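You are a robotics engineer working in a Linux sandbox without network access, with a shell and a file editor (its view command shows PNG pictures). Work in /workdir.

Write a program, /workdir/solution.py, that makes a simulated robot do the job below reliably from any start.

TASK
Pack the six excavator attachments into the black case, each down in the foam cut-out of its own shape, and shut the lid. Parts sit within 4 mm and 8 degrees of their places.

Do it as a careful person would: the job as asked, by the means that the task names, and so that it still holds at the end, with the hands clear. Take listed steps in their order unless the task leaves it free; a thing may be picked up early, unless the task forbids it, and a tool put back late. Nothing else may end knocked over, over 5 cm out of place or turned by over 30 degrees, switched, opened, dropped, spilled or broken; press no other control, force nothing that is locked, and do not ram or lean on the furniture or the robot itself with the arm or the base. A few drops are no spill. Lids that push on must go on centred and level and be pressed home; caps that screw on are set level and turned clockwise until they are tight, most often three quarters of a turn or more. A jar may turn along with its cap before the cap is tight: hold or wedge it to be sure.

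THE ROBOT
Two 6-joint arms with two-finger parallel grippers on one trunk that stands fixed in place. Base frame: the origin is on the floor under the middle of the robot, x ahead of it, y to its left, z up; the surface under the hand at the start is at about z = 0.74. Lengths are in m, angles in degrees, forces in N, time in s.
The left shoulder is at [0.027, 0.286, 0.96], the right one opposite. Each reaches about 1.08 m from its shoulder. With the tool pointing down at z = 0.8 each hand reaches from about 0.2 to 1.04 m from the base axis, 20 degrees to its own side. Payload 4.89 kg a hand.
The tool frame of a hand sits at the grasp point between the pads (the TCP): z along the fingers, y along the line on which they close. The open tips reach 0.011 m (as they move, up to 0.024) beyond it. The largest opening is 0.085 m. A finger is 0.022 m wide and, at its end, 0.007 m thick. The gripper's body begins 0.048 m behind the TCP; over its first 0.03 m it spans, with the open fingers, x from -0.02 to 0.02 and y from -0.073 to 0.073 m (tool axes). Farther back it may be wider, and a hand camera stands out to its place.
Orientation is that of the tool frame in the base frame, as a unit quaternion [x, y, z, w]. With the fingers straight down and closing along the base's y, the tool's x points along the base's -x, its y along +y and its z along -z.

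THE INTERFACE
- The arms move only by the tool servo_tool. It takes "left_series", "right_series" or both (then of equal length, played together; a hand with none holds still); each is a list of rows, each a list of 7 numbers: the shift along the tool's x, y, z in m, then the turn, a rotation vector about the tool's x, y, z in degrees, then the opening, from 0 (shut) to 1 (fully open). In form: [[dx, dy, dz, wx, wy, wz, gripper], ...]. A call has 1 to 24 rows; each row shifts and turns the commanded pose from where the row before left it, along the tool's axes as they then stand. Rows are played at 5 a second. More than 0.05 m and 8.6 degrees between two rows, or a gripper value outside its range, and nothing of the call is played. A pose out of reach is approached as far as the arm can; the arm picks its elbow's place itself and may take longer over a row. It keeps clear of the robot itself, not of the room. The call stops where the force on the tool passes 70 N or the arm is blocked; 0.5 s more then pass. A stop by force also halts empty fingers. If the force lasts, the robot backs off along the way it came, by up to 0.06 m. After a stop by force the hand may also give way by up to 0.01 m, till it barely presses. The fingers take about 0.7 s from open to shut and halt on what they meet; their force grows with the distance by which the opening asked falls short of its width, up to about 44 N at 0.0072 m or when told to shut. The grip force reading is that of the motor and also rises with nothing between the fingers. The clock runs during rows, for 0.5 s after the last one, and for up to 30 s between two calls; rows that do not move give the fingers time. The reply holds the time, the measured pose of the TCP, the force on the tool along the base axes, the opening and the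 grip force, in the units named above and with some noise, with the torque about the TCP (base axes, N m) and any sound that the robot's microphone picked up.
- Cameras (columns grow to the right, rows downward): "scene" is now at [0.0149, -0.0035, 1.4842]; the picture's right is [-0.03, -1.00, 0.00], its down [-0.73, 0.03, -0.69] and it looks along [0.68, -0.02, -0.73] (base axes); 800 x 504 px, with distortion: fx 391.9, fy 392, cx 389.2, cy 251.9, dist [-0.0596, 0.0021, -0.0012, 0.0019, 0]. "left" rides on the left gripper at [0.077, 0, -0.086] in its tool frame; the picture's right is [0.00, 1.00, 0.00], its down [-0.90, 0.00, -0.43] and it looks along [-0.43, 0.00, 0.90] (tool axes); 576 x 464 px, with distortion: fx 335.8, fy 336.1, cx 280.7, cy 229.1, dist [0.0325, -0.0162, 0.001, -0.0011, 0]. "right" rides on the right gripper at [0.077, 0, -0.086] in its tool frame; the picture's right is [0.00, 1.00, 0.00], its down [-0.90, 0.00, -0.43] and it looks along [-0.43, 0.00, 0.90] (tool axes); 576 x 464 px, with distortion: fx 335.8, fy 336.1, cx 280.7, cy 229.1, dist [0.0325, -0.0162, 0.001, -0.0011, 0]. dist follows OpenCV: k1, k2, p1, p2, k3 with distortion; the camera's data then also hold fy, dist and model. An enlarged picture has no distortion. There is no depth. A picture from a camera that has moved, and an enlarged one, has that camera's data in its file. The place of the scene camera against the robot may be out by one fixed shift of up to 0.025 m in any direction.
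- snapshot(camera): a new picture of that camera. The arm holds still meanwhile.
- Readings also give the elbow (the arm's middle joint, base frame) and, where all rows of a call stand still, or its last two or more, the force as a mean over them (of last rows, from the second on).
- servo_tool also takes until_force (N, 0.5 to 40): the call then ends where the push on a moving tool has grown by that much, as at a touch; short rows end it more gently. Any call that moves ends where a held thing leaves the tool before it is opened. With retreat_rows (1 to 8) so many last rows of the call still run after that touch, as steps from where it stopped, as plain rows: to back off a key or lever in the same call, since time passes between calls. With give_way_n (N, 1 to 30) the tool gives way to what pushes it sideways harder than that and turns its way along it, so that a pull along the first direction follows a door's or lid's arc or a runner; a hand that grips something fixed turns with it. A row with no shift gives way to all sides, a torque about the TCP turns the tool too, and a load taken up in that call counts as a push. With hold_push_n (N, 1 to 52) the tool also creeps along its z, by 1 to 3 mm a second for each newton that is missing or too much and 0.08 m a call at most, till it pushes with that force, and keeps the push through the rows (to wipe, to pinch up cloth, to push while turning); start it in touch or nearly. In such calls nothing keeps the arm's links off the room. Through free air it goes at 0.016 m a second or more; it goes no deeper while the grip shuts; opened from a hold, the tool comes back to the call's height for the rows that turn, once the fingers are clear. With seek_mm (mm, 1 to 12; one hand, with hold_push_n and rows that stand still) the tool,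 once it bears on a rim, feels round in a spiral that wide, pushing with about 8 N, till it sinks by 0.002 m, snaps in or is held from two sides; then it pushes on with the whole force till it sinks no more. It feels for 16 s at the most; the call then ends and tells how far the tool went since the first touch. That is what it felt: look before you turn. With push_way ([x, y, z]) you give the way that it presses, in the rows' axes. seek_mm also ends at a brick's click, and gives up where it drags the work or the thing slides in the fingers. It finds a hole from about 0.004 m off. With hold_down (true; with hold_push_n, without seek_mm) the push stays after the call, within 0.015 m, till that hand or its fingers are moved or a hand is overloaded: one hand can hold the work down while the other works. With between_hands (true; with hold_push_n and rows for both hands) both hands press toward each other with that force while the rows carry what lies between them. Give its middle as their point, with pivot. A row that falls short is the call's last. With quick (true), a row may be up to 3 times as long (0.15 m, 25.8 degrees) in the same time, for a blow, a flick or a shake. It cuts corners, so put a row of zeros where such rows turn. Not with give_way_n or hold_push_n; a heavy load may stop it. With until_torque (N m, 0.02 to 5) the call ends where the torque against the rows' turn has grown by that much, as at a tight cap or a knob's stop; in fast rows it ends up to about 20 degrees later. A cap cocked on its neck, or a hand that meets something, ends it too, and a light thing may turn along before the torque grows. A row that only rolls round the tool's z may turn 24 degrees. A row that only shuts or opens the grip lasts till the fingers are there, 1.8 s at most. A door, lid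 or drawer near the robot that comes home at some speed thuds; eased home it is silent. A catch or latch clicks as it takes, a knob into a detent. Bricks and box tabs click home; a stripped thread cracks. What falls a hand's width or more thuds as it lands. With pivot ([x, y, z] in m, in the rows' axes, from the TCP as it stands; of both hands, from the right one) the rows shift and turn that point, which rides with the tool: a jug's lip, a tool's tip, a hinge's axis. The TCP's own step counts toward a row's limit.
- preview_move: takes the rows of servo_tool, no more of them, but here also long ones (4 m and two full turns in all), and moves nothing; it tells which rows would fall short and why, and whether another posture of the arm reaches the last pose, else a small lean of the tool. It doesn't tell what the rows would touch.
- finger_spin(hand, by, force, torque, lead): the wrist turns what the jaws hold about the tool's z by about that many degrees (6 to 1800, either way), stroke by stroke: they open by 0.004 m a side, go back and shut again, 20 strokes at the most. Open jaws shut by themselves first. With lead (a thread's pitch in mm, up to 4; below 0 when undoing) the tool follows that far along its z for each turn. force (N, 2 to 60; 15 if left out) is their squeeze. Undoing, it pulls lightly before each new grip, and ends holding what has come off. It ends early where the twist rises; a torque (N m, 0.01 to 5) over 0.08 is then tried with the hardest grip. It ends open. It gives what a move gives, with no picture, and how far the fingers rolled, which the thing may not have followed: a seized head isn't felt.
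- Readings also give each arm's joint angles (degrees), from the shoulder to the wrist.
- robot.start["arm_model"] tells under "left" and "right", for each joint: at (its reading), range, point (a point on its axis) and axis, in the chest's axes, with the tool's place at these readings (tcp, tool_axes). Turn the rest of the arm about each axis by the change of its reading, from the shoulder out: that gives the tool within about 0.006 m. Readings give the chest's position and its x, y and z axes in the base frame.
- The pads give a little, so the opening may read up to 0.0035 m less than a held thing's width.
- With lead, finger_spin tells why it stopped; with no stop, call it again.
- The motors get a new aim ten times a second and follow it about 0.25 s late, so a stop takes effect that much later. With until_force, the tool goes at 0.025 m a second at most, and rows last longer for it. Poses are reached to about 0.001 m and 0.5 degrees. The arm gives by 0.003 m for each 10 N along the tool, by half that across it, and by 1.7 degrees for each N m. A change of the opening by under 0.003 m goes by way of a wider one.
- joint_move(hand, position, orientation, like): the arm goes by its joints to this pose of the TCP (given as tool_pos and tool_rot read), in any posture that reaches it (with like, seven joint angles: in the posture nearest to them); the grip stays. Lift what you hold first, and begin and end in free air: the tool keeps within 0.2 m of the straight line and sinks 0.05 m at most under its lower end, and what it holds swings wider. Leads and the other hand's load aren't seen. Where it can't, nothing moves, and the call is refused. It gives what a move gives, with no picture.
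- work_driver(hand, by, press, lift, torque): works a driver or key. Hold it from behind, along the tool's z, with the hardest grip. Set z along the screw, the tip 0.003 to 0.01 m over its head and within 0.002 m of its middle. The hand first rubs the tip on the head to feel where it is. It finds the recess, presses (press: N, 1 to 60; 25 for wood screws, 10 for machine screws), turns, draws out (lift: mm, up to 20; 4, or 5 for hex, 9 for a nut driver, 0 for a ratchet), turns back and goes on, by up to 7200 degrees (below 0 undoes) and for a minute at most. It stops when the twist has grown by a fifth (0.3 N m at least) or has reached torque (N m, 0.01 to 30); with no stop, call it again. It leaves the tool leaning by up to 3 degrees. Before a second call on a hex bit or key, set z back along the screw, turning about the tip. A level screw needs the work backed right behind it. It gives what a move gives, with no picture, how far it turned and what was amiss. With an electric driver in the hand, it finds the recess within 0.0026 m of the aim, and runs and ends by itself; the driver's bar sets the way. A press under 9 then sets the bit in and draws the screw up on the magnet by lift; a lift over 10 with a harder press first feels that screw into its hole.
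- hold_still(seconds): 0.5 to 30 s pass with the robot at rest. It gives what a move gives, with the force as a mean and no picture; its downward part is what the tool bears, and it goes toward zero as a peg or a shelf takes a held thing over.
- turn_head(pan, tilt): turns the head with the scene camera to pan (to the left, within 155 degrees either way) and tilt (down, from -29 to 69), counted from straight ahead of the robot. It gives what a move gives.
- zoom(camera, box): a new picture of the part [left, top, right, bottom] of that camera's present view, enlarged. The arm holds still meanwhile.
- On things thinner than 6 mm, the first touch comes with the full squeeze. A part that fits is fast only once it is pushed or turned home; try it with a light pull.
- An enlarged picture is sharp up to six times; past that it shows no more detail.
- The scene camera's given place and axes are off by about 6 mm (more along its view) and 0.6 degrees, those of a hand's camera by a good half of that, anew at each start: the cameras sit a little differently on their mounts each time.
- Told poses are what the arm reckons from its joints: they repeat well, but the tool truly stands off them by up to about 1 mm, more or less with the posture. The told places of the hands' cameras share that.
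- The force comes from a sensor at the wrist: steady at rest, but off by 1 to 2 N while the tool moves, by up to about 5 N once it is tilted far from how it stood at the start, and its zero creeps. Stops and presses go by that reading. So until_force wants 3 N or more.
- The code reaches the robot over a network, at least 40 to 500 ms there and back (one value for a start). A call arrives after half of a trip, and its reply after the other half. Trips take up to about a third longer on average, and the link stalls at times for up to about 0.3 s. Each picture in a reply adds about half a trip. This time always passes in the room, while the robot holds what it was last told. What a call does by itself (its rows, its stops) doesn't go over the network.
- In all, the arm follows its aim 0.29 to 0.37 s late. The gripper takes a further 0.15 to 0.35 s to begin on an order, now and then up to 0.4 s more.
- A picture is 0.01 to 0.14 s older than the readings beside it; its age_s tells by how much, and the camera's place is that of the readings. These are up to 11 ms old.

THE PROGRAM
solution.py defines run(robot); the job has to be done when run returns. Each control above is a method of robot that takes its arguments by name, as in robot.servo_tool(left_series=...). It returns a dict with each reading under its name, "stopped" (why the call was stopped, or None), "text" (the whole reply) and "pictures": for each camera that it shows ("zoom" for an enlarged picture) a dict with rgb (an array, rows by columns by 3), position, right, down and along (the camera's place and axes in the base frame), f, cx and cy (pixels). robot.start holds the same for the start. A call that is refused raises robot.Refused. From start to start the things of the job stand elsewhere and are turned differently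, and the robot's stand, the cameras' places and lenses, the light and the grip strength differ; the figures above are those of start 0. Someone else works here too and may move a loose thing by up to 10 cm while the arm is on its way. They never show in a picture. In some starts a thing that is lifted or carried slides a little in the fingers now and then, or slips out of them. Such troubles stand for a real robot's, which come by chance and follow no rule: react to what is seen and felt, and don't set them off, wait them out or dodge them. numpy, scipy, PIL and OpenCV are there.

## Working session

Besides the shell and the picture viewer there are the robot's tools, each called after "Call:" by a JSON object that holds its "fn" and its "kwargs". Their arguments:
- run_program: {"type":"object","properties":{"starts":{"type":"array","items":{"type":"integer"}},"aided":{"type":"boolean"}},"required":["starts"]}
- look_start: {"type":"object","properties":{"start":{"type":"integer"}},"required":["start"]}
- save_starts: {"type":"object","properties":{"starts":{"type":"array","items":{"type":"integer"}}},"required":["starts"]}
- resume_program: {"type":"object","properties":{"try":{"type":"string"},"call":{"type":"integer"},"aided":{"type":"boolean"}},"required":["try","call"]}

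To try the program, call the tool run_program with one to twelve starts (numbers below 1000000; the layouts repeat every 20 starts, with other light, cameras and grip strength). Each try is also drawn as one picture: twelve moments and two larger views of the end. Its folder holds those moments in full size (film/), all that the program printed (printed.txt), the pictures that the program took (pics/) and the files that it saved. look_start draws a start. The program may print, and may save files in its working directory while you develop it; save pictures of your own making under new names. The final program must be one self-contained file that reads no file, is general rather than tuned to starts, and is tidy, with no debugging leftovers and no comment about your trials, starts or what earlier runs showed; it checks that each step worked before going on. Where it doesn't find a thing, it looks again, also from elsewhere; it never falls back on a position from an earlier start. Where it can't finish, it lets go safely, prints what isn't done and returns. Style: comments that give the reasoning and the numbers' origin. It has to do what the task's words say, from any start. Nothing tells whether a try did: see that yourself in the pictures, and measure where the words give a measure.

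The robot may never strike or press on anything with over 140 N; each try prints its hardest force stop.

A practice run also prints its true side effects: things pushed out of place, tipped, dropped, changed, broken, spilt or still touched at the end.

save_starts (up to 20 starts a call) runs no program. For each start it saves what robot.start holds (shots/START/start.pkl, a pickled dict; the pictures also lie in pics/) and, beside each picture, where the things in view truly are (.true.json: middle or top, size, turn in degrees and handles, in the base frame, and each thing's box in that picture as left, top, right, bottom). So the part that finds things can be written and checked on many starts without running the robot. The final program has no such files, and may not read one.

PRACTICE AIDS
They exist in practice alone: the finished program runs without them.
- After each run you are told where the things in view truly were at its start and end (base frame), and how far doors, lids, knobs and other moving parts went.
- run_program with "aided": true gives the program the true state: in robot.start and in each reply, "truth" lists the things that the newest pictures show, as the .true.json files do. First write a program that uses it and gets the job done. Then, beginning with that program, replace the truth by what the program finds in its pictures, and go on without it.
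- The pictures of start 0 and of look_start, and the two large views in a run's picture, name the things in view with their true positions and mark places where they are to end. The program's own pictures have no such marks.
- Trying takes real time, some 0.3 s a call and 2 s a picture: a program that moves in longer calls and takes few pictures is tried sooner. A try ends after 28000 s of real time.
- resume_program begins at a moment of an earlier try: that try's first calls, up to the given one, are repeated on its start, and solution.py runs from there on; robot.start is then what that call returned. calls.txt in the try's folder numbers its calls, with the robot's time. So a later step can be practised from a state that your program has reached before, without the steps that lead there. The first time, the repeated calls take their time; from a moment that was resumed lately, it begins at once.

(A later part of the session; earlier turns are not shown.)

```bash
cd /workdir && sed -n 330,860p solution.py
```

```text
# A grip in a part's frame (mm): where the middle between the fingertips goes, the direction in which
# the fingers close, the width between them, and a penalty for a less sure hold. The tips stay 19 mm
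# or more over the part's foot, since the cut-outs are 15.7 mm deep and have no room for fingers.
Grip = namedtuple("Grip", "x y z direction width penalty")
# seat: where the part's outline has the same 1.5 mm of room all round in its cut-out.
# turns: the turns about its upright that leave it the same.
Part = namedtuple("Part", "name shape colour seat turns grips")
PARTS = [
    Part("compactor", COMPACTOR, "orange", flat(-27 * MM, -45 * MM, FLOOR * MM, 90), (0, 180),
         [Grip(0, 0, 22, 90, 43.6, 0), Grip(0, 0, 22, 0, 39.8, 2)]),
    Part("breaker", BREAKER, "yellow", flat(-59.8 * MM, 52.05 * MM, FLOOR * MM, 0), (0,),
         [Grip(-16, 0, 19, 90, 33.6, 0), Grip(-2, 0, 19, 90, 33.6, 1), Grip(-32, 0, 19, 90, 33.6, 1)]),
    Part("bucket", BUCKET, "grey", flat(79.7 * MM, 49.2 * MM, FLOOR * MM, 0), (0,),
         [Grip(-15.5, -0.2, 19.5, 90, 58, 0), Grip(-16.2, -8.65, 21, 42.3, 48.3, 4)]),
    Part("ripper", RIPPER, "red", flat(-95.1 * MM, -38.8 * MM, FLOOR * MM, 90), (0,),
         [Grip(-31.1, 4.85, 19, 90, 39.5, 0), Grip(7.7, 10.8, 18.5, 88.7, 22.5, 1)]),
    Part("coupler", COUPLER, "blue", flat(114.1 * MM, -46.9 * MM, FLOOR * MM, 90), (0,),
         [Grip(1.7, 3.6, 20, -21.1, 50, 0), Grip(10.5, 0.05, 22, 90, 41.7, 2), Grip(-12.5, 0.05, 22, 90, 41.7, 2)]),
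    Part("magnet", MAGNET, "green", flat(40 * MM, -55 * MM, FLOOR * MM, 0), tuple(range(0, 360, 30)),
         [Grip(0, 0, 27, 0, 22.1, 0)]),
]


# ------------------------------------------------------------------ pictures

def told_pose(picture):
    """The camera's frame as the robot tells it: x to the picture's right, y down it, z along the view."""
    axes = np.c_[picture["right"], picture["down"], picture["along"]]
    return frame(Rotation.from_matrix(axes).as_matrix(), picture["position"])


class Camera:
    """A camera's lens, its told place on its carrier, and the measured correction of that place."""

    def __init__(self, name, picture, carrier=np.eye(4)):
        self.name = name
        self.f, self.centre = picture["f"], np.array([picture["cx"], picture["cy"]])
        self.size = np.array(picture["rgb"].shape[1::-1])
        self.mount = inv(carrier) @ told_pose(picture)
        self.fix = np.eye(4)
        self.wood, self.wood_count = np.r_[-WOOD_TO_GREY, 5.2], 0

    def note_wood(self, tone):
        """Each camera has a colour cast of its own. The wood's tone in it is the commonest of the brighter
        tones that it sees on the table, taken from the picture that has most of that."""
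        tone = tone[tone[:, 2] > np.percentile(tone[:, 2], 90) - 0.6]
        alike = np.linalg.norm(tone[:, None, :2] - tone[:, :2], axis=2) < 0.05
        wood = tone[alike[alike.sum(1).argmax()]]
        if len(wood) > self.wood_count:
            self.wood, self.wood_count = np.median(wood, 0), len(wood)

    def pixels(self, carrier, points):
        p = carry(inv(carrier @ self.mount), points)
        return p[:, :2] / np.maximum(p[:, 2:], 0.02) * self.f + self.centre

    def box(self, carrier, points):
        """The part of the picture that holds these points; all of it if they are None or out of sight."""
        if points is not None:
            pixels = self.pixels(carrier, points)
            lo, hi = np.clip(pixels.min(0) - 12, 0, self.size), np.clip(pixels.max(0) + 12, 0, self.size)
            if (hi - lo).min() > 50:
                return np.r_[lo, hi].astype(int).tolist()
        return [0, 0, *self.size.tolist()]


class View:
    """An enlarged picture (these have no distortion). own lists what of the robot stands in it."""

    def __init__(self, picture, camera, own=()):
        self.camera, self.own = camera, list(own)
        self.rgb, self.told = picture["rgb"], told_pose(picture)
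        self.f, self.centre = picture["f"], np.array([picture["cx"], picture["cy"]])
        self.size = np.array(self.rgb.shape[1::-1])
        # The square root evens out the contrast of edges in light and in shade.
        self.smooth = cv2.GaussianBlur(np.sqrt(self.rgb.astype(np.float32) / 255 + 0.01), (0, 0), 0.7)
        self.wood = self.wood_tone()

    @property
    def pose(self):
        return self.told @ self.camera.fix

    def pixels(self, seen):
        """Pixels of points given in the camera's frame, and whether they are in the picture."""
        pixels = seen[:, :2] / np.maximum(seen[:, 2:], 1e-3) * self.f + self.centre
        return pixels, ((pixels > 3) & (pixels < self.size - 4)).all(1) & (seen[:, 2] > 0.02)

    def wood_tone(self):
        """The table's tone in this picture; it stands in for white balance and exposure."""
        tone = tones(cv2.blur(self.rgb, (3, 3))[::4, ::4])
        pixels, shown = self.pixels(carry(inv(self.pose), TABLE_POINTS))
        if shown.any():
            self.camera.note_wood(tone[tuple(pixels[shown, ::-1].astype(int).T // 4)])
        off = tone - self.camera.wood
        wood = (np.linalg.norm(off[..., :2], axis=-1) < 0.1) & (off[..., 2] > -0.9)
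        return np.median(tone[wood], 0) if wood.mean() > 0.03 else self.camera.wood

    def find_edges(self, pixels, normals, signs, reach):
        """How far along its normal, within reach pixels, each point has an edge, and that edge's contrast."""
        steps = np.arange(-reach - 1, reach + 1.01, 0.5)
        lines = pixels[:, None] + normals[:, None] * steps[:, None]
        tangents = (normals[:, ::-1] * (1, -1))[:, None]
        profile = sum(cv2.remap(self.smooth, (lines + k * tangents).astype(np.float32), None, cv2.INTER_LINEAR,
                                borderMode=cv2.BORDER_REPLICATE) for k in range(-2, 3)) / 5
        slope, steps = profile[:, 2:] - profile[:, :-2], steps[2:-2]
        contrast = np.sqrt((slope ** 2).mean(2)) * (signs[:, None] * slope.sum(2) >= 0)
        before, peak, after = contrast[:, :-2], contrast[:, 1:-1], contrast[:, 2:]
        # 0.006 is just above the grain; a near edge is preferred to a somewhat stronger one farther off.
        is_edge = (peak > before) & (peak >= after) & (peak > 0.006)
        merit = is_edge * peak ** 0.7 * np.exp(-1.65 * (steps / reach) ** 2)
        best = np.arange(len(pixels)), merit.argmax(1)
        a, b, c = before[best], peak[best], after[best]
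        offset = steps[best[1]] + 0.25 * (a - c) / np.minimum(a - 2 * b + c, -1e-9)  # the top of a parabola
        return np.where(merit[best] > 0, offset, 0), b * (merit[best] > 0)


# Colours are told by log(R/G) and log(B/G), which shade does not change. The paints' hues (degrees,
# in that plane, about grey), their tolerance and their least strength were read off pictures.
PAINTS = {"red": (-9, 19, 0.25), "orange": (-47, 17, 0.6), "yellow": (-80, 15, 0.7), "green": (-146, 30, 0.22),
          "blue": (130, 30, 0.25)}
WOOD_TO_GREY = np.array([-0.11, 0.26])
TABLE_POINTS = np.array(list(itertools.product(np.arange(0.55, 0.95, 0.02), np.arange(-0.45, 0.45, 0.02), [TABLE_Z])))


def tones(rgb):
    """log(R/G), log(B/G) and log(G). The 4 keeps the grain in dark places from making colours."""
    r, g, b = np.moveaxis(np.log(rgb.astype(np.float32) + 4), -1, 0)
    return np.stack([r - g, b - g, g], -1)


def coloured(tone, colour):
    """Which tones, counted from the wood's, are of a colour."""
    off_grey = tone[..., :2] - WOOD_TO_GREY
    strength = np.linalg.norm(off_grey, axis=-1)
    if colour == "grey":  # nearer to grey than to the wood, or darker than any shadow on it
        nearer = tone[..., :2] @ WOOD_TO_GREY > 0.5 * WOOD_TO_GREY @ WOOD_TO_GREY
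        return (nearer & (strength < 0.3) & (tone[..., 2] < -0.15)) | ((strength < 0.3) & (tone[..., 2] < -1.1))
    hue, tolerance, least = PAINTS[colour]
    hues = np.degrees(np.arctan2(off_grey[..., 1], off_grey[..., 0]))
    return (np.abs(wrap(hues - hue)) < tolerance) & (strength > least)


class Plan:
    """A picture redrawn from straight above, true to scale on the level z. Rows run along y."""

    def __init__(self, view, middle, half, z, cell, blockers=()):
        self.eye, self.z, self.cell = view.pose[:3, 3], z, cell
        self.corner = np.asarray(middle)[:2] - half
        x, y = np.meshgrid(*(self.corner[k] + np.arange(0, 2 * np.resize(half, 2)[k], cell) for k in (0, 1)))
        pixels, shown = view.pixels(carry(inv(view.pose), np.c_[x.ravel(), y.ravel(), np.full(x.size, z)]))
        pixels = pixels.reshape(*x.shape, 2).astype(np.float32)
        self.rgb = cv2.remap(cv2.blur(view.rgb, (3, 3)), pixels, None, cv2.INTER_LINEAR)
        self.tone = tones(self.rgb) - view.wood
        covered = np.zeros(x.shape, np.float32)
        for pose, shape in view.own + list(blockers):
            covered += self.shadow(pose, shape.prisms)
        self.known = shown.reshape(x.shape) & (cv2.blur(covered, (3, 3)) == 0)

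    def cells(self, points, corner):
        """Where points appear on the level, in cells from corner."""
        d = points - self.eye
        return (self.eye[:2] + d[:, :2] * (self.z - self.eye[2]) / np.minimum(d[:, 2:], -0.003) - corner) / self.cell

    def shadow(self, pose, prisms):
        """The cells that these prisms cover in the picture."""
        mask = np.zeros(self.rgb.shape[:2], np.float32)
        for prism in prisms:
            hull = cv2.convexHull(self.cells(carry(pose, prism.corners), self.corner).astype(np.float32))
            cv2.fillConvexPoly(mask, np.round(hull * 8).astype(np.int32), 1.0, shift=3)
        return mask


def overlap(image, template):
    return cv2.matchTemplate(image.astype(np.float32), template.astype(np.float32), cv2.TM_CCORR)


def leading(candidates, count, angle=20, distance=0.02):
    """The best few of (score, pose) that differ from each other."""
    kept = []
    for score, pose in sorted(candidates, key=lambda c: -c[0]):
        if all(d > distance or a > angle for d, a in (apart(pose, other) for _, other in kept)):
            kept.append((score, pose))
            if len(kept) == count:
                break
    return kept


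# ------------------------------------------------------------------ fitting shapes to edges

class Foam:
    """The edges of the open case: its rim, the empty cut-outs, and the parts in the others. packed
    gives their poses in the case; without them a case that is nearly full has too little to go by."""
    contrast = 0.035

    def __init__(self, packed):
        self.names = [name for name in CUT_OUTS if name not in packed]
        self.parts = [(packed[part.name], part.shape) for part in PARTS if part.name in packed]
        loops = [(CUT_OUTS[name], z, name) for name in self.names for z in (FOAM, FLOOR)]
        loops += [(np.array(rect(-x, x, -y, y)) * MM, RIM, name)
                  for name, (x, y) in (("inside", RIM_INSIDE), ("outside", RIM_OUTSIDE))]
        self.loops = []
        for outline, z, name in loops:
            corners = np.c_[outline, np.full(len(outline), z * MM)]
            self.loops.append((name, z, *along_edges(corners, np.roll(corners, -1, 0), 2 * MM)[1:]))

    def edges(self, eye):
        """As Shape.edges. Going out of a loop it gets darker from a cut-out's light floor, and lighter
        from its wall to the foam's top and from the foam to the rim."""
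        found = []
        for name, z, points, ways in self.loops:
            rise = (eye - points) / (eye - points)[:, 2:]
            outward = rise[:, 0] * ways[:, 1] - rise[:, 1] * ways[:, 0]  # above 0: seen from outside the loop
            if name == "inside":
                seen, sign = outward > 0.02, 1
            elif name == "outside":
                seen, sign = outward < -0.02, 0
            elif z == FLOOR:
                seen, sign = (outward < -0.08) & within(CUT_OUTS[name], points + rise * (FOAM - FLOOR) * MM), -1
            else:
                seen, sign = (outward > 0.02) | (outward < -0.1), -np.sign(outward)
            seen &= ~hidden(points, eye, self.parts)
            found.append((points[seen], ways[seen], np.ones(seen.sum()), (sign + 0 * outward)[seen]))
        for pose, shape in self.parts:  # they have play, so they count for less
            others = [(np.eye(4), BASE)] + [other for other in self.parts if other[1] is not shape]
            points, ways, weights, signs = (column[::3] for column in visible_edges(eye, shape, pose, others))
            found.append((carry(pose, points), ways @ pose[:3, :3].T, 0.7 * weights, signs))
        return tuple(np.concatenate(column) for column in zip(*found))


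def hidden(points, eye, blockers):
    """Which points lie behind blockers, a list of (pose, shape)."""
    mask = np.zeros(len(points), bool)
    sight = unit(points - eye)
    for pose, shape in blockers:
        passing = np.linalg.norm(np.cross(sight, carry(pose, shape.middle) - eye), axis=1)
        near = ~mask & (passing < shape.radius + 3 * MM)
        if near.any():
            mask[near] = shape.hides(carry(inv(pose), points[near]), carry(inv(pose), eye), 1.5 * MM)
    return mask


def visible_edges(eye, shape, pose, blockers):
    edges = shape.edges(carry(inv(pose), eye))
    free = ~hidden(carry(pose, edges[0]), eye, blockers)
    return [column[free] for column in edges]


def spread(mm, degrees):
    """How far a pose may be off, along and about three axes, in m and rad."""
    return np.r_[np.resize(mm, 3) * MM, np.radians(np.resize(degrees, 3))]


# support: the share of its edges in sight that the picture bears out. Shade and like colours take away up to
# two fifths of a thing's edges, and chance edges give less than half; so 0.5 to 0.6 is asked of a fit.
# seen: how many edge points are in sight.
Fit = namedtuple("Fit", "pose support seen")


def edge_misses(view, shape, poses, reach, blockers):
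    """For each edge point in sight of the shape at poses[0]: how far (m) the picture's edge lies from it, that
    edge's strength, the point's weight, a pixel's size there, and how far it moves for each of the other poses."""
    edges = visible_edges(view.pose[:3, 3], shape, poses[0], view.own + list(blockers))
    to_camera = inv(view.pose) @ poses
    pixels, shown = view.pixels(carry(to_camera[0], edges[0]))
    if not shown.any():
        return np.zeros((0, 3 + len(poses)))
    points, ways, weights, signs, pixels = (column[shown] for column in (*edges, pixels))
    normals = unit(view.pixels(carry(to_camera[0], points + 1e-4 * ways))[0] - pixels)[:, ::-1] * (-1, 1)
    pixel = np.median(carry(to_camera[0], points)[:, 2]) / view.f
    offsets, contrasts = view.find_edges(pixels, normals, signs, max(2.5, reach / pixel))
    strengths = np.minimum(1, contrasts / shape.contrast)
    moves = [((view.pixels(carry(T, points))[0] - pixels) * normals).sum(1) * pixel for T in to_camera[1:]]
    return np.column_stack([offsets * pixel, strengths, weights, np.full(len(points), pixel), *moves])


def fit(views, shape, guess, freedom, reach, blockers=(), axes=None):
< truncated lines 277-286 >
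...:, 4:] / 1e-6
        dx = np.zeros(6)
        for _ in range(4):
            # Neighbouring points err alike, so each counts as good to 0.5 mm only; far misses fade out.
            misses = slopes @ dx - offsets
            w = weights * strengths / (1 + (misses / np.maximum(0.45 * width, pixel)) ** 2) ** 2
            w /= np.maximum(0.5 * MM, pixel) ** 2
            dx = np.linalg.solve((slopes.T * w) @ slopes + np.diag(freedom ** -2.0),
                                 slopes.T @ (w * offsets) - x / freedom ** 2)
        x = x + dx
    borne = weights * strengths * (np.abs(misses) < np.maximum(0.6 * MM, pixel))
    return Fit(axes @ twist(x) @ held, borne.sum() / max(weights.sum(), 30), len(table))


# ------------------------------------------------------------------ finding things

# The part of the table that the arms reach with the tool pointing down: middle and half lengths.
WORK_MIDDLE, WORK_HALF = np.array([0.72, 0.0]), np.array([0.4, 0.68])


def relief(grey, known, cell):
    """Brightness against that of the surroundings, about 2 cm around."""
    def blur(image):
        return cv2.GaussianBlur(image.astype(np.float32), (0, 0), 0.018 / cell)
    return np.clip(grey - blur(grey * known) / np.maximum(blur(known), 1e-3), -0.6, 0.6) * known


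def find_case(view, foam, table_z, near=None):
    """Looks for the pattern of dark foam, bright rim and light cut-out floors, then fits their edges."""
    cell, half = 3 * MM, 0.2
    middle, reach = (WORK_MIDDLE, np.array([0.5, 0.6])) if near is None else (near[:2, 3], half + 0.14)
    plan = Plan(view, middle, reach, table_z + FOAM * MM, cell)
    image = relief(plan.tone[..., 2], plan.known, cell)
    size = (int(2 * half / cell),) * 2
    candidates = []
    for yaw in np.arange(0, 360, 4) if near is None else yaw_of(near) + np.arange(-44, 45, 4):
        case = flat(*middle, table_z, yaw)

        def drawn(outline, z):
            cells = plan.cells(carry(case, np.c_[outline, np.full(len(outline), z * MM)]), middle - half)
            return cv2.fillPoly(np.zeros(size, np.float32), [np.round(cells * 8).astype(np.int32)], 1.0, shift=3)
        whole, inside = (drawn(np.array(rect(-x, x, -y, y)) * MM, RIM) for x, y in (RIM_OUTSIDE, RIM_INSIDE))
        floors = sum(drawn(CUT_OUTS[name], FOAM) * drawn(CUT_OUTS[name], FLOOR) for name in foam.names)
        filled = sum(drawn(CUT_OUTS[name], FOAM) for name in CUT_OUTS if name not in foam.names)
        window = whole * (1 - filled)
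        pattern = relief(whole - inside + 0.7 * floors, window > 0, cell)
        score = overlap(image, pattern) / np.sqrt((overlap(image ** 2, window) + 20) * (pattern ** 2).sum())
        _, best, _, at = cv2.minMaxLoc(score)
        candidates.append((best, flat(*(plan.corner + np.array(at) * cell + half), table_z, yaw)))

    def best_fit(poses, reach):
        # The height is left free: the head camera's told place may be out by 25 mm.
        fits = [fit([view], foam, pose, spread(20, (0.5, 0.5, 5)), reach, [(lid_frame(pose), LID)]) for pose in poses]
        return max(fits, key=lambda f: f.support * min(f.seen, 400))
    best = best_fit([pose for _, pose in leading(candidates, 3)], 8 * MM)
    if best.support < 0.75:
        # The rim's two edges lie 7 mm apart and can be taken for each other, above all if the distance is wrong.
        sight = unit(best.pose[:3, 3] - plan.eye)
        guesses = [shift(*sight * off * MM) @ level(best.pose, table_z) for off in (-20, -10, 0, 10, 20)]
        nudges = [(0, 0), *ring(0, 0, 5 * MM, 4)]
        best = best_fit([best.pose] + [pose @ shift(*nudge) for pose in guesses for nudge in nudges], 4 * MM)
    return best


def paint_in(plan, colour, case):
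    """Where a plan shows a part's colour. On the case, grey counts only where it is lighter than the foam
    and less beige than the cut-outs' floors."""
    paint = coloured(plan.tone, colour) & plan.known
    if colour == "grey":
        on_case = cv2.dilate(plan.shadow(case, BASE_BOXES), np.ones((3, 3))) * plan.known > 0
        foam = np.median(plan.tone[on_case, 2]) if on_case.any() else 0
        paint &= ~on_case | ((plan.tone[..., 2] > foam + 0.25) & (plan.tone[..., 1] > WOOD_TO_GREY[1] - 0.06))
    return paint


def blobs(view, part, case, blockers, middle, half):
    """Places where the picture has a patch of the part's colour and about its size, largest first."""
    cell, speck = 2.5 * MM, 5 if part.colour == "grey" else 2  # the case's rim is grey too, but narrow
    plan = Plan(view, middle, half, case[2, 3] + FOAM * MM, cell, blockers)
    mask = cv2.morphologyEx(paint_in(plan, part.colour, case).astype(np.uint8), cv2.MORPH_OPEN, np.ones((speck, speck)))
    _, _, stats, centres = cv2.connectedComponentsWithStats(cv2.morphologyEx(mask, cv2.MORPH_CLOSE, np.ones((3, 3))))
    area = stats[1:, cv2.CC_STAT_AREA] * cell ** 2
    # The parts show 2 to 70 square cm of paint, by how they lie and by the slant of the view.
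    least, most = 1.2e-4 * speck ** 2 / 4, 1.2e-2
    return [plan.corner + centres[1 + i] * cell for i in np.argsort(-area) if least < area[i] < most]


class Clues:
    """What a picture shows of a part around a place, in layers on a grid of 2 mm: edges in eight
    directions, the part's paint, bare metal, and what is in sight. A pose is tried on all cells at once."""
    CELL, HALF, SLACK = 2 * MM, 0.12, 0.03  # a patch of paint lies up to SLACK from the part's middle
    PAINT, METAL, KNOWN = 8, 9, 10  # the layers after those of the edges

    def __init__(self, view, part, place, case, blockers):
        self.part, self.case, self.eye = part, case, view.pose[:3, 3]
        self.plan = plan = Plan(view, place, self.HALF + self.SLACK, case[2, 3] + FOAM * MM, self.CELL / 2, blockers)
        self.place = np.r_[place, plan.z]
        dx, dy = (cv2.Sobel(np.sqrt(plan.rgb / np.float32(255) + 0.01), -1, k, 1 - k, scale=0.25) for k in (1, 0))
        slopes = [np.sqrt(((dy * np.cos(a) - dx * np.sin(a)) ** 2).mean(2)) for a in np.arange(8) * np.pi / 8]
        # An edge counts 2 mm to each side, and for less where edges crowd.
        edges = [np.clip((slopes[k] - slopes[k - 4]) / 0.04, 0, 1) * plan.known for k in range(8)]
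        edges = [cv2.blur(cv2.dilate(e, np.ones((4, 4))), (3, 3)) for e in edges]
        layers = [e - 0.5 * cv2.blur(e, (21, 21)) for e in edges]
        metal = coloured(plan.tone, "grey") * plan.known * (1 - 0.5 * plan.shadow(case, BASE_BOXES))  # foam is grey too
        layers += [paint_in(plan, part.colour, case), metal, plan.known]
        layers = np.array([cv2.resize(np.float32(layer), None, fx=0.5, fy=0.5, interpolation=cv2.INTER_AREA)
                           for layer in layers])
        self.windows = sliding_window_view(layers, (int(2 * self.SLACK / self.CELL) + 1,) * 2, (1, 2))

    def cells(self, points):
        return self.plan.cells(points, self.place[:2] - self.HALF) / 2

    def total(self, layer, points):
        """The sum of a layer's values under the points, for each shift of them."""
        columns, rows = np.clip(np.round(self.cells(points)), 0, self.windows.shape[1] - 1).astype(int).T
        return self.windows[layer, rows, columns].sum(0)

    def likeness(self, pose, patches):
        """1 where outline and colour cover each other exactly. What is out of sight counts a quarter
        against it, so that an outline cannot win by lying there."""
        paint, metal, outside = (carry(pose, points) for points in patches)
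        hits, whole = self.total(self.PAINT, paint) + self.total(self.METAL, metal), np.r_[paint, metal]
        expected = 0.25 * len(whole) + 0.75 * self.total(self.KNOWN, whole)
        return 2 * hits / (expected + hits + self.total(self.PAINT, np.r_[metal, outside]))

    def resting(self, attitude, place):
        """The part in this attitude on the table or the foam, with its middle on the line of sight through place."""
        shape = self.part.shape
        middle, foot = carry(attitude, shape.middle), carry(attitude, shape.corners)[:, 2].min()
        z = self.case[2, 3] + np.interp(off_case(self.case, place), (0, 0.03), (FOAM * MM, 0)) + middle[2] - foot
        ray = place - self.eye
        return shift(*(self.eye + ray * (z - self.eye[2]) / ray[2] - middle)) @ attitude

    def matches(self, attitudes, spins=(0,)):
        """(score, pose) for each attitude, spun about the line of sight by each of spins."""
        shape, found = self.part.shape, []
        spins = [twist(np.r_[0, 0, 0, unit(self.eye - self.place) * np.radians(spin)]) for spin in spins]
        for attitude in attitudes:
            eye = carry(inv(self.resting(attitude, self.place)), self.eye)
            patches, edges = shape.patches(eye), shape.edges(eye)
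            points, ways = (column[::1 + len(column) // 90] for column in edges[:2])
            for spin in spins:
                pose = self.resting(spin @ attitude, self.place)
                d = self.cells(carry(pose, points + 1e-4 * ways)) - self.cells(carry(pose, points))
                directions = np.round(np.arctan2(d[:, 1], d[:, 0]) * 8 / np.pi).astype(int) % 8
                score = self.likeness(pose, patches) + 1.5 * self.total(directions, carry(pose, points)) / len(points)
                _, best, _, at = cv2.minMaxLoc(score)
                found.append((best, self.resting(pose, self.place + np.r_[np.array(at) * self.CELL - self.SLACK, 0])))
        return found

    def judge(self, pose):
        """The likeness at this very pose."""
        unshifted = (self.windows.shape[3] // 2,) * 2
        return self.likeness(pose, self.part.shape.patches(carry(inv(pose), self.eye)))[unshifted]


def off_case(case, points):
    """How far points lie outside the case's outline, seen from above; below 0 inside."""
    return (np.abs(carry(inv(case), points)[..., :2]) - np.array(RIM_OUTSIDE) * MM).max(-1)


def refine(views, part, guess, case, blockers):
    """Fits a part's edges, starting from guess. One picture tells distance and tilt less well than the rest,
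    so off the case it is taken to touch the table, and to stand level unless another pose fits clearly better."""
    shape, table_z, blockers = part.shape, case[2, 3], [*blockers, (case, BASE)]

    def height(pose):
        return carry(pose, shape.corners)[:, 2].min() - table_z

    def lowered(pose):
        ray = unit(carry(pose, shape.middle) - views[0].pose[:3, 3])
        way = (0, 0, 1) + 25 * ray * ray[2]  # the error along the line of sight is some five times that across it
        return shift(*-way / way[2] * height(pose)) @ pose
    free = Fit(guess, 0.0, 0)
    for _ in range(4):  # a guess that is well off takes several rounds
        last = free
        free = fit(views, shape, last.pose, spread(8, 8), 5 * MM, blockers, last.pose @ shift(*shape.middle))
        if free.support < max(0.3, last.support + 0.02) or free.support > 0.75:
            break
    if off_case(case, carry(free.pose, shape.corners)).min() < 0 and 8 * MM < height(free.pose) < 0.065:
        return free  # it lies on the case or on a part in it
    for pose in (guess, free.pose):
        if tilt_of(pose) < 10:
            standing = fit(views, shape, level(lowered(pose), table_z), spread((8, 8, 0.5), (0.3, 0.3, 8)), 4 * MM,
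                           blockers)
            if standing.support > free.support - 0.05:
                return standing
    return Fit(lowered(free.pose), free.support * (abs(height(free.pose)) < 0.03), free.seen)


# merit is support plus 0.6 times the likeness in colour. To pass 1, edges and colour must both agree.
Find = namedtuple("Find", "pose support merit")


def find_part(view, part, place, case, blockers, any_way=False):
    """Poses near place in which the part may stand upright or, if asked, lie in any way; the best first."""
    clues = Clues(view, part, place, case, blockers)
    yaws = [0] if len(part.turns) > 2 else np.arange(0, 360 / len(part.turns), 7.5)
    matches = leading(clues.matches([turn("z", yaw) for yaw in yaws]), 3)
    poses = [pose for score, pose in matches if score > matches[0][0] - 0.1]
    if any_way:  # 160 sides lie 16 degrees apart
        facing = frame(Rotation.align_vectors([unit(clues.eye - clues.place)], [(0, 0, 1)])[0].as_matrix())
        poses += [pose for _, pose in leading(clues.matches(facing @ sides(160), np.arange(0, 360, 9)), 16)]
    finds = []
    for pose, support, seen in (refine([view], part, pose, case, blockers) for pose in poses):
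        likeness, shown = clues.judge(pose), seen / len(part.shape.edges(carry(inv(pose), clues.eye))[0])
        # A corner of an outline fits many things. An upright part is likelier than one that
        # looks much the same upside down.
        finds.append(Find(pose, support, 0.6 * likeness + support - 1.5 * max(0, 0.75 - shown) - tilt_of(pose) / 1600))
    return sorted(finds, key=lambda f: -f.merit)


def lid_angle(view, case, angles):
    """The lid's angle, searched around the given ones, and its support."""
    only_hinge = spread(0.7, (3, 0.1, 0.1))
    best = max((fit([view], LID, lid_frame(case, angle), only_hinge, 5 * MM, [(case, BASE)]) for angle in angles),
               key=lambda f: f.support ** 2 * f.seen)  # one edge alone would fit at many angles
    lid = inv(case) @ best.pose
    return np.degrees(np.arctan2(lid[1, 2], lid[2, 2])), best.support


def calibrate(sightings, table_z):
    """Corrects the hand cameras' places from (view, the case's pose as it found it); gives the case's pose.
    Seen with the hand turned various ways, the case stays put only if the correction is right."""
    cameras = list(dict.fromkeys(view.camera for view, _ in sightings))
    seen = [inv(view.pose) @ pose for view, pose in sightings]
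    middle = np.mean([pose[:3, 3] for _, pose in sightings], 0)
    # Upright views cannot tell the table's height from a camera's, so the given height stands
    # unless they differ from it by more than the camera can be off.
    guess = flat(*middle[:2], table_z if abs(middle[2] - table_z) < 0.01 else middle[2], yaw_of(sightings[0][1]))

    def misfit(x):
        """In units of what each may be off: the case stands level, a hand's camera is told to 3 mm and
        0.4 degrees, and one picture places the case to 0.5 mm."""
        case, fixes = guess @ twist(x[:6]), x[6:].reshape(-1, 6)
        errors = [untwist(inv(case) @ view.told @ twist(fixes[cameras.index(view.camera)]) @ pose)
                  for (view, _), pose in zip(sightings, seen)]
        return np.r_[x[:6] / spread((50, 50, 0.3), (0.03, 0.03, 10)), (fixes / spread(3, 0.4)).ravel(),
                     (np.array(errors) / spread(0.5, 0.12)).ravel()]
    x = least_squares(misfit, np.zeros(6 + 6 * len(cameras)), loss="soft_l1", f_scale=2, x_scale=0.003).x
    for camera, fix in zip(cameras, x[6:].reshape(-1, 6)):
        camera.fix = twist(fix)
    return guess @ twist(x[:6])


# ------------------------------------------------------------------ the arms and their room
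```

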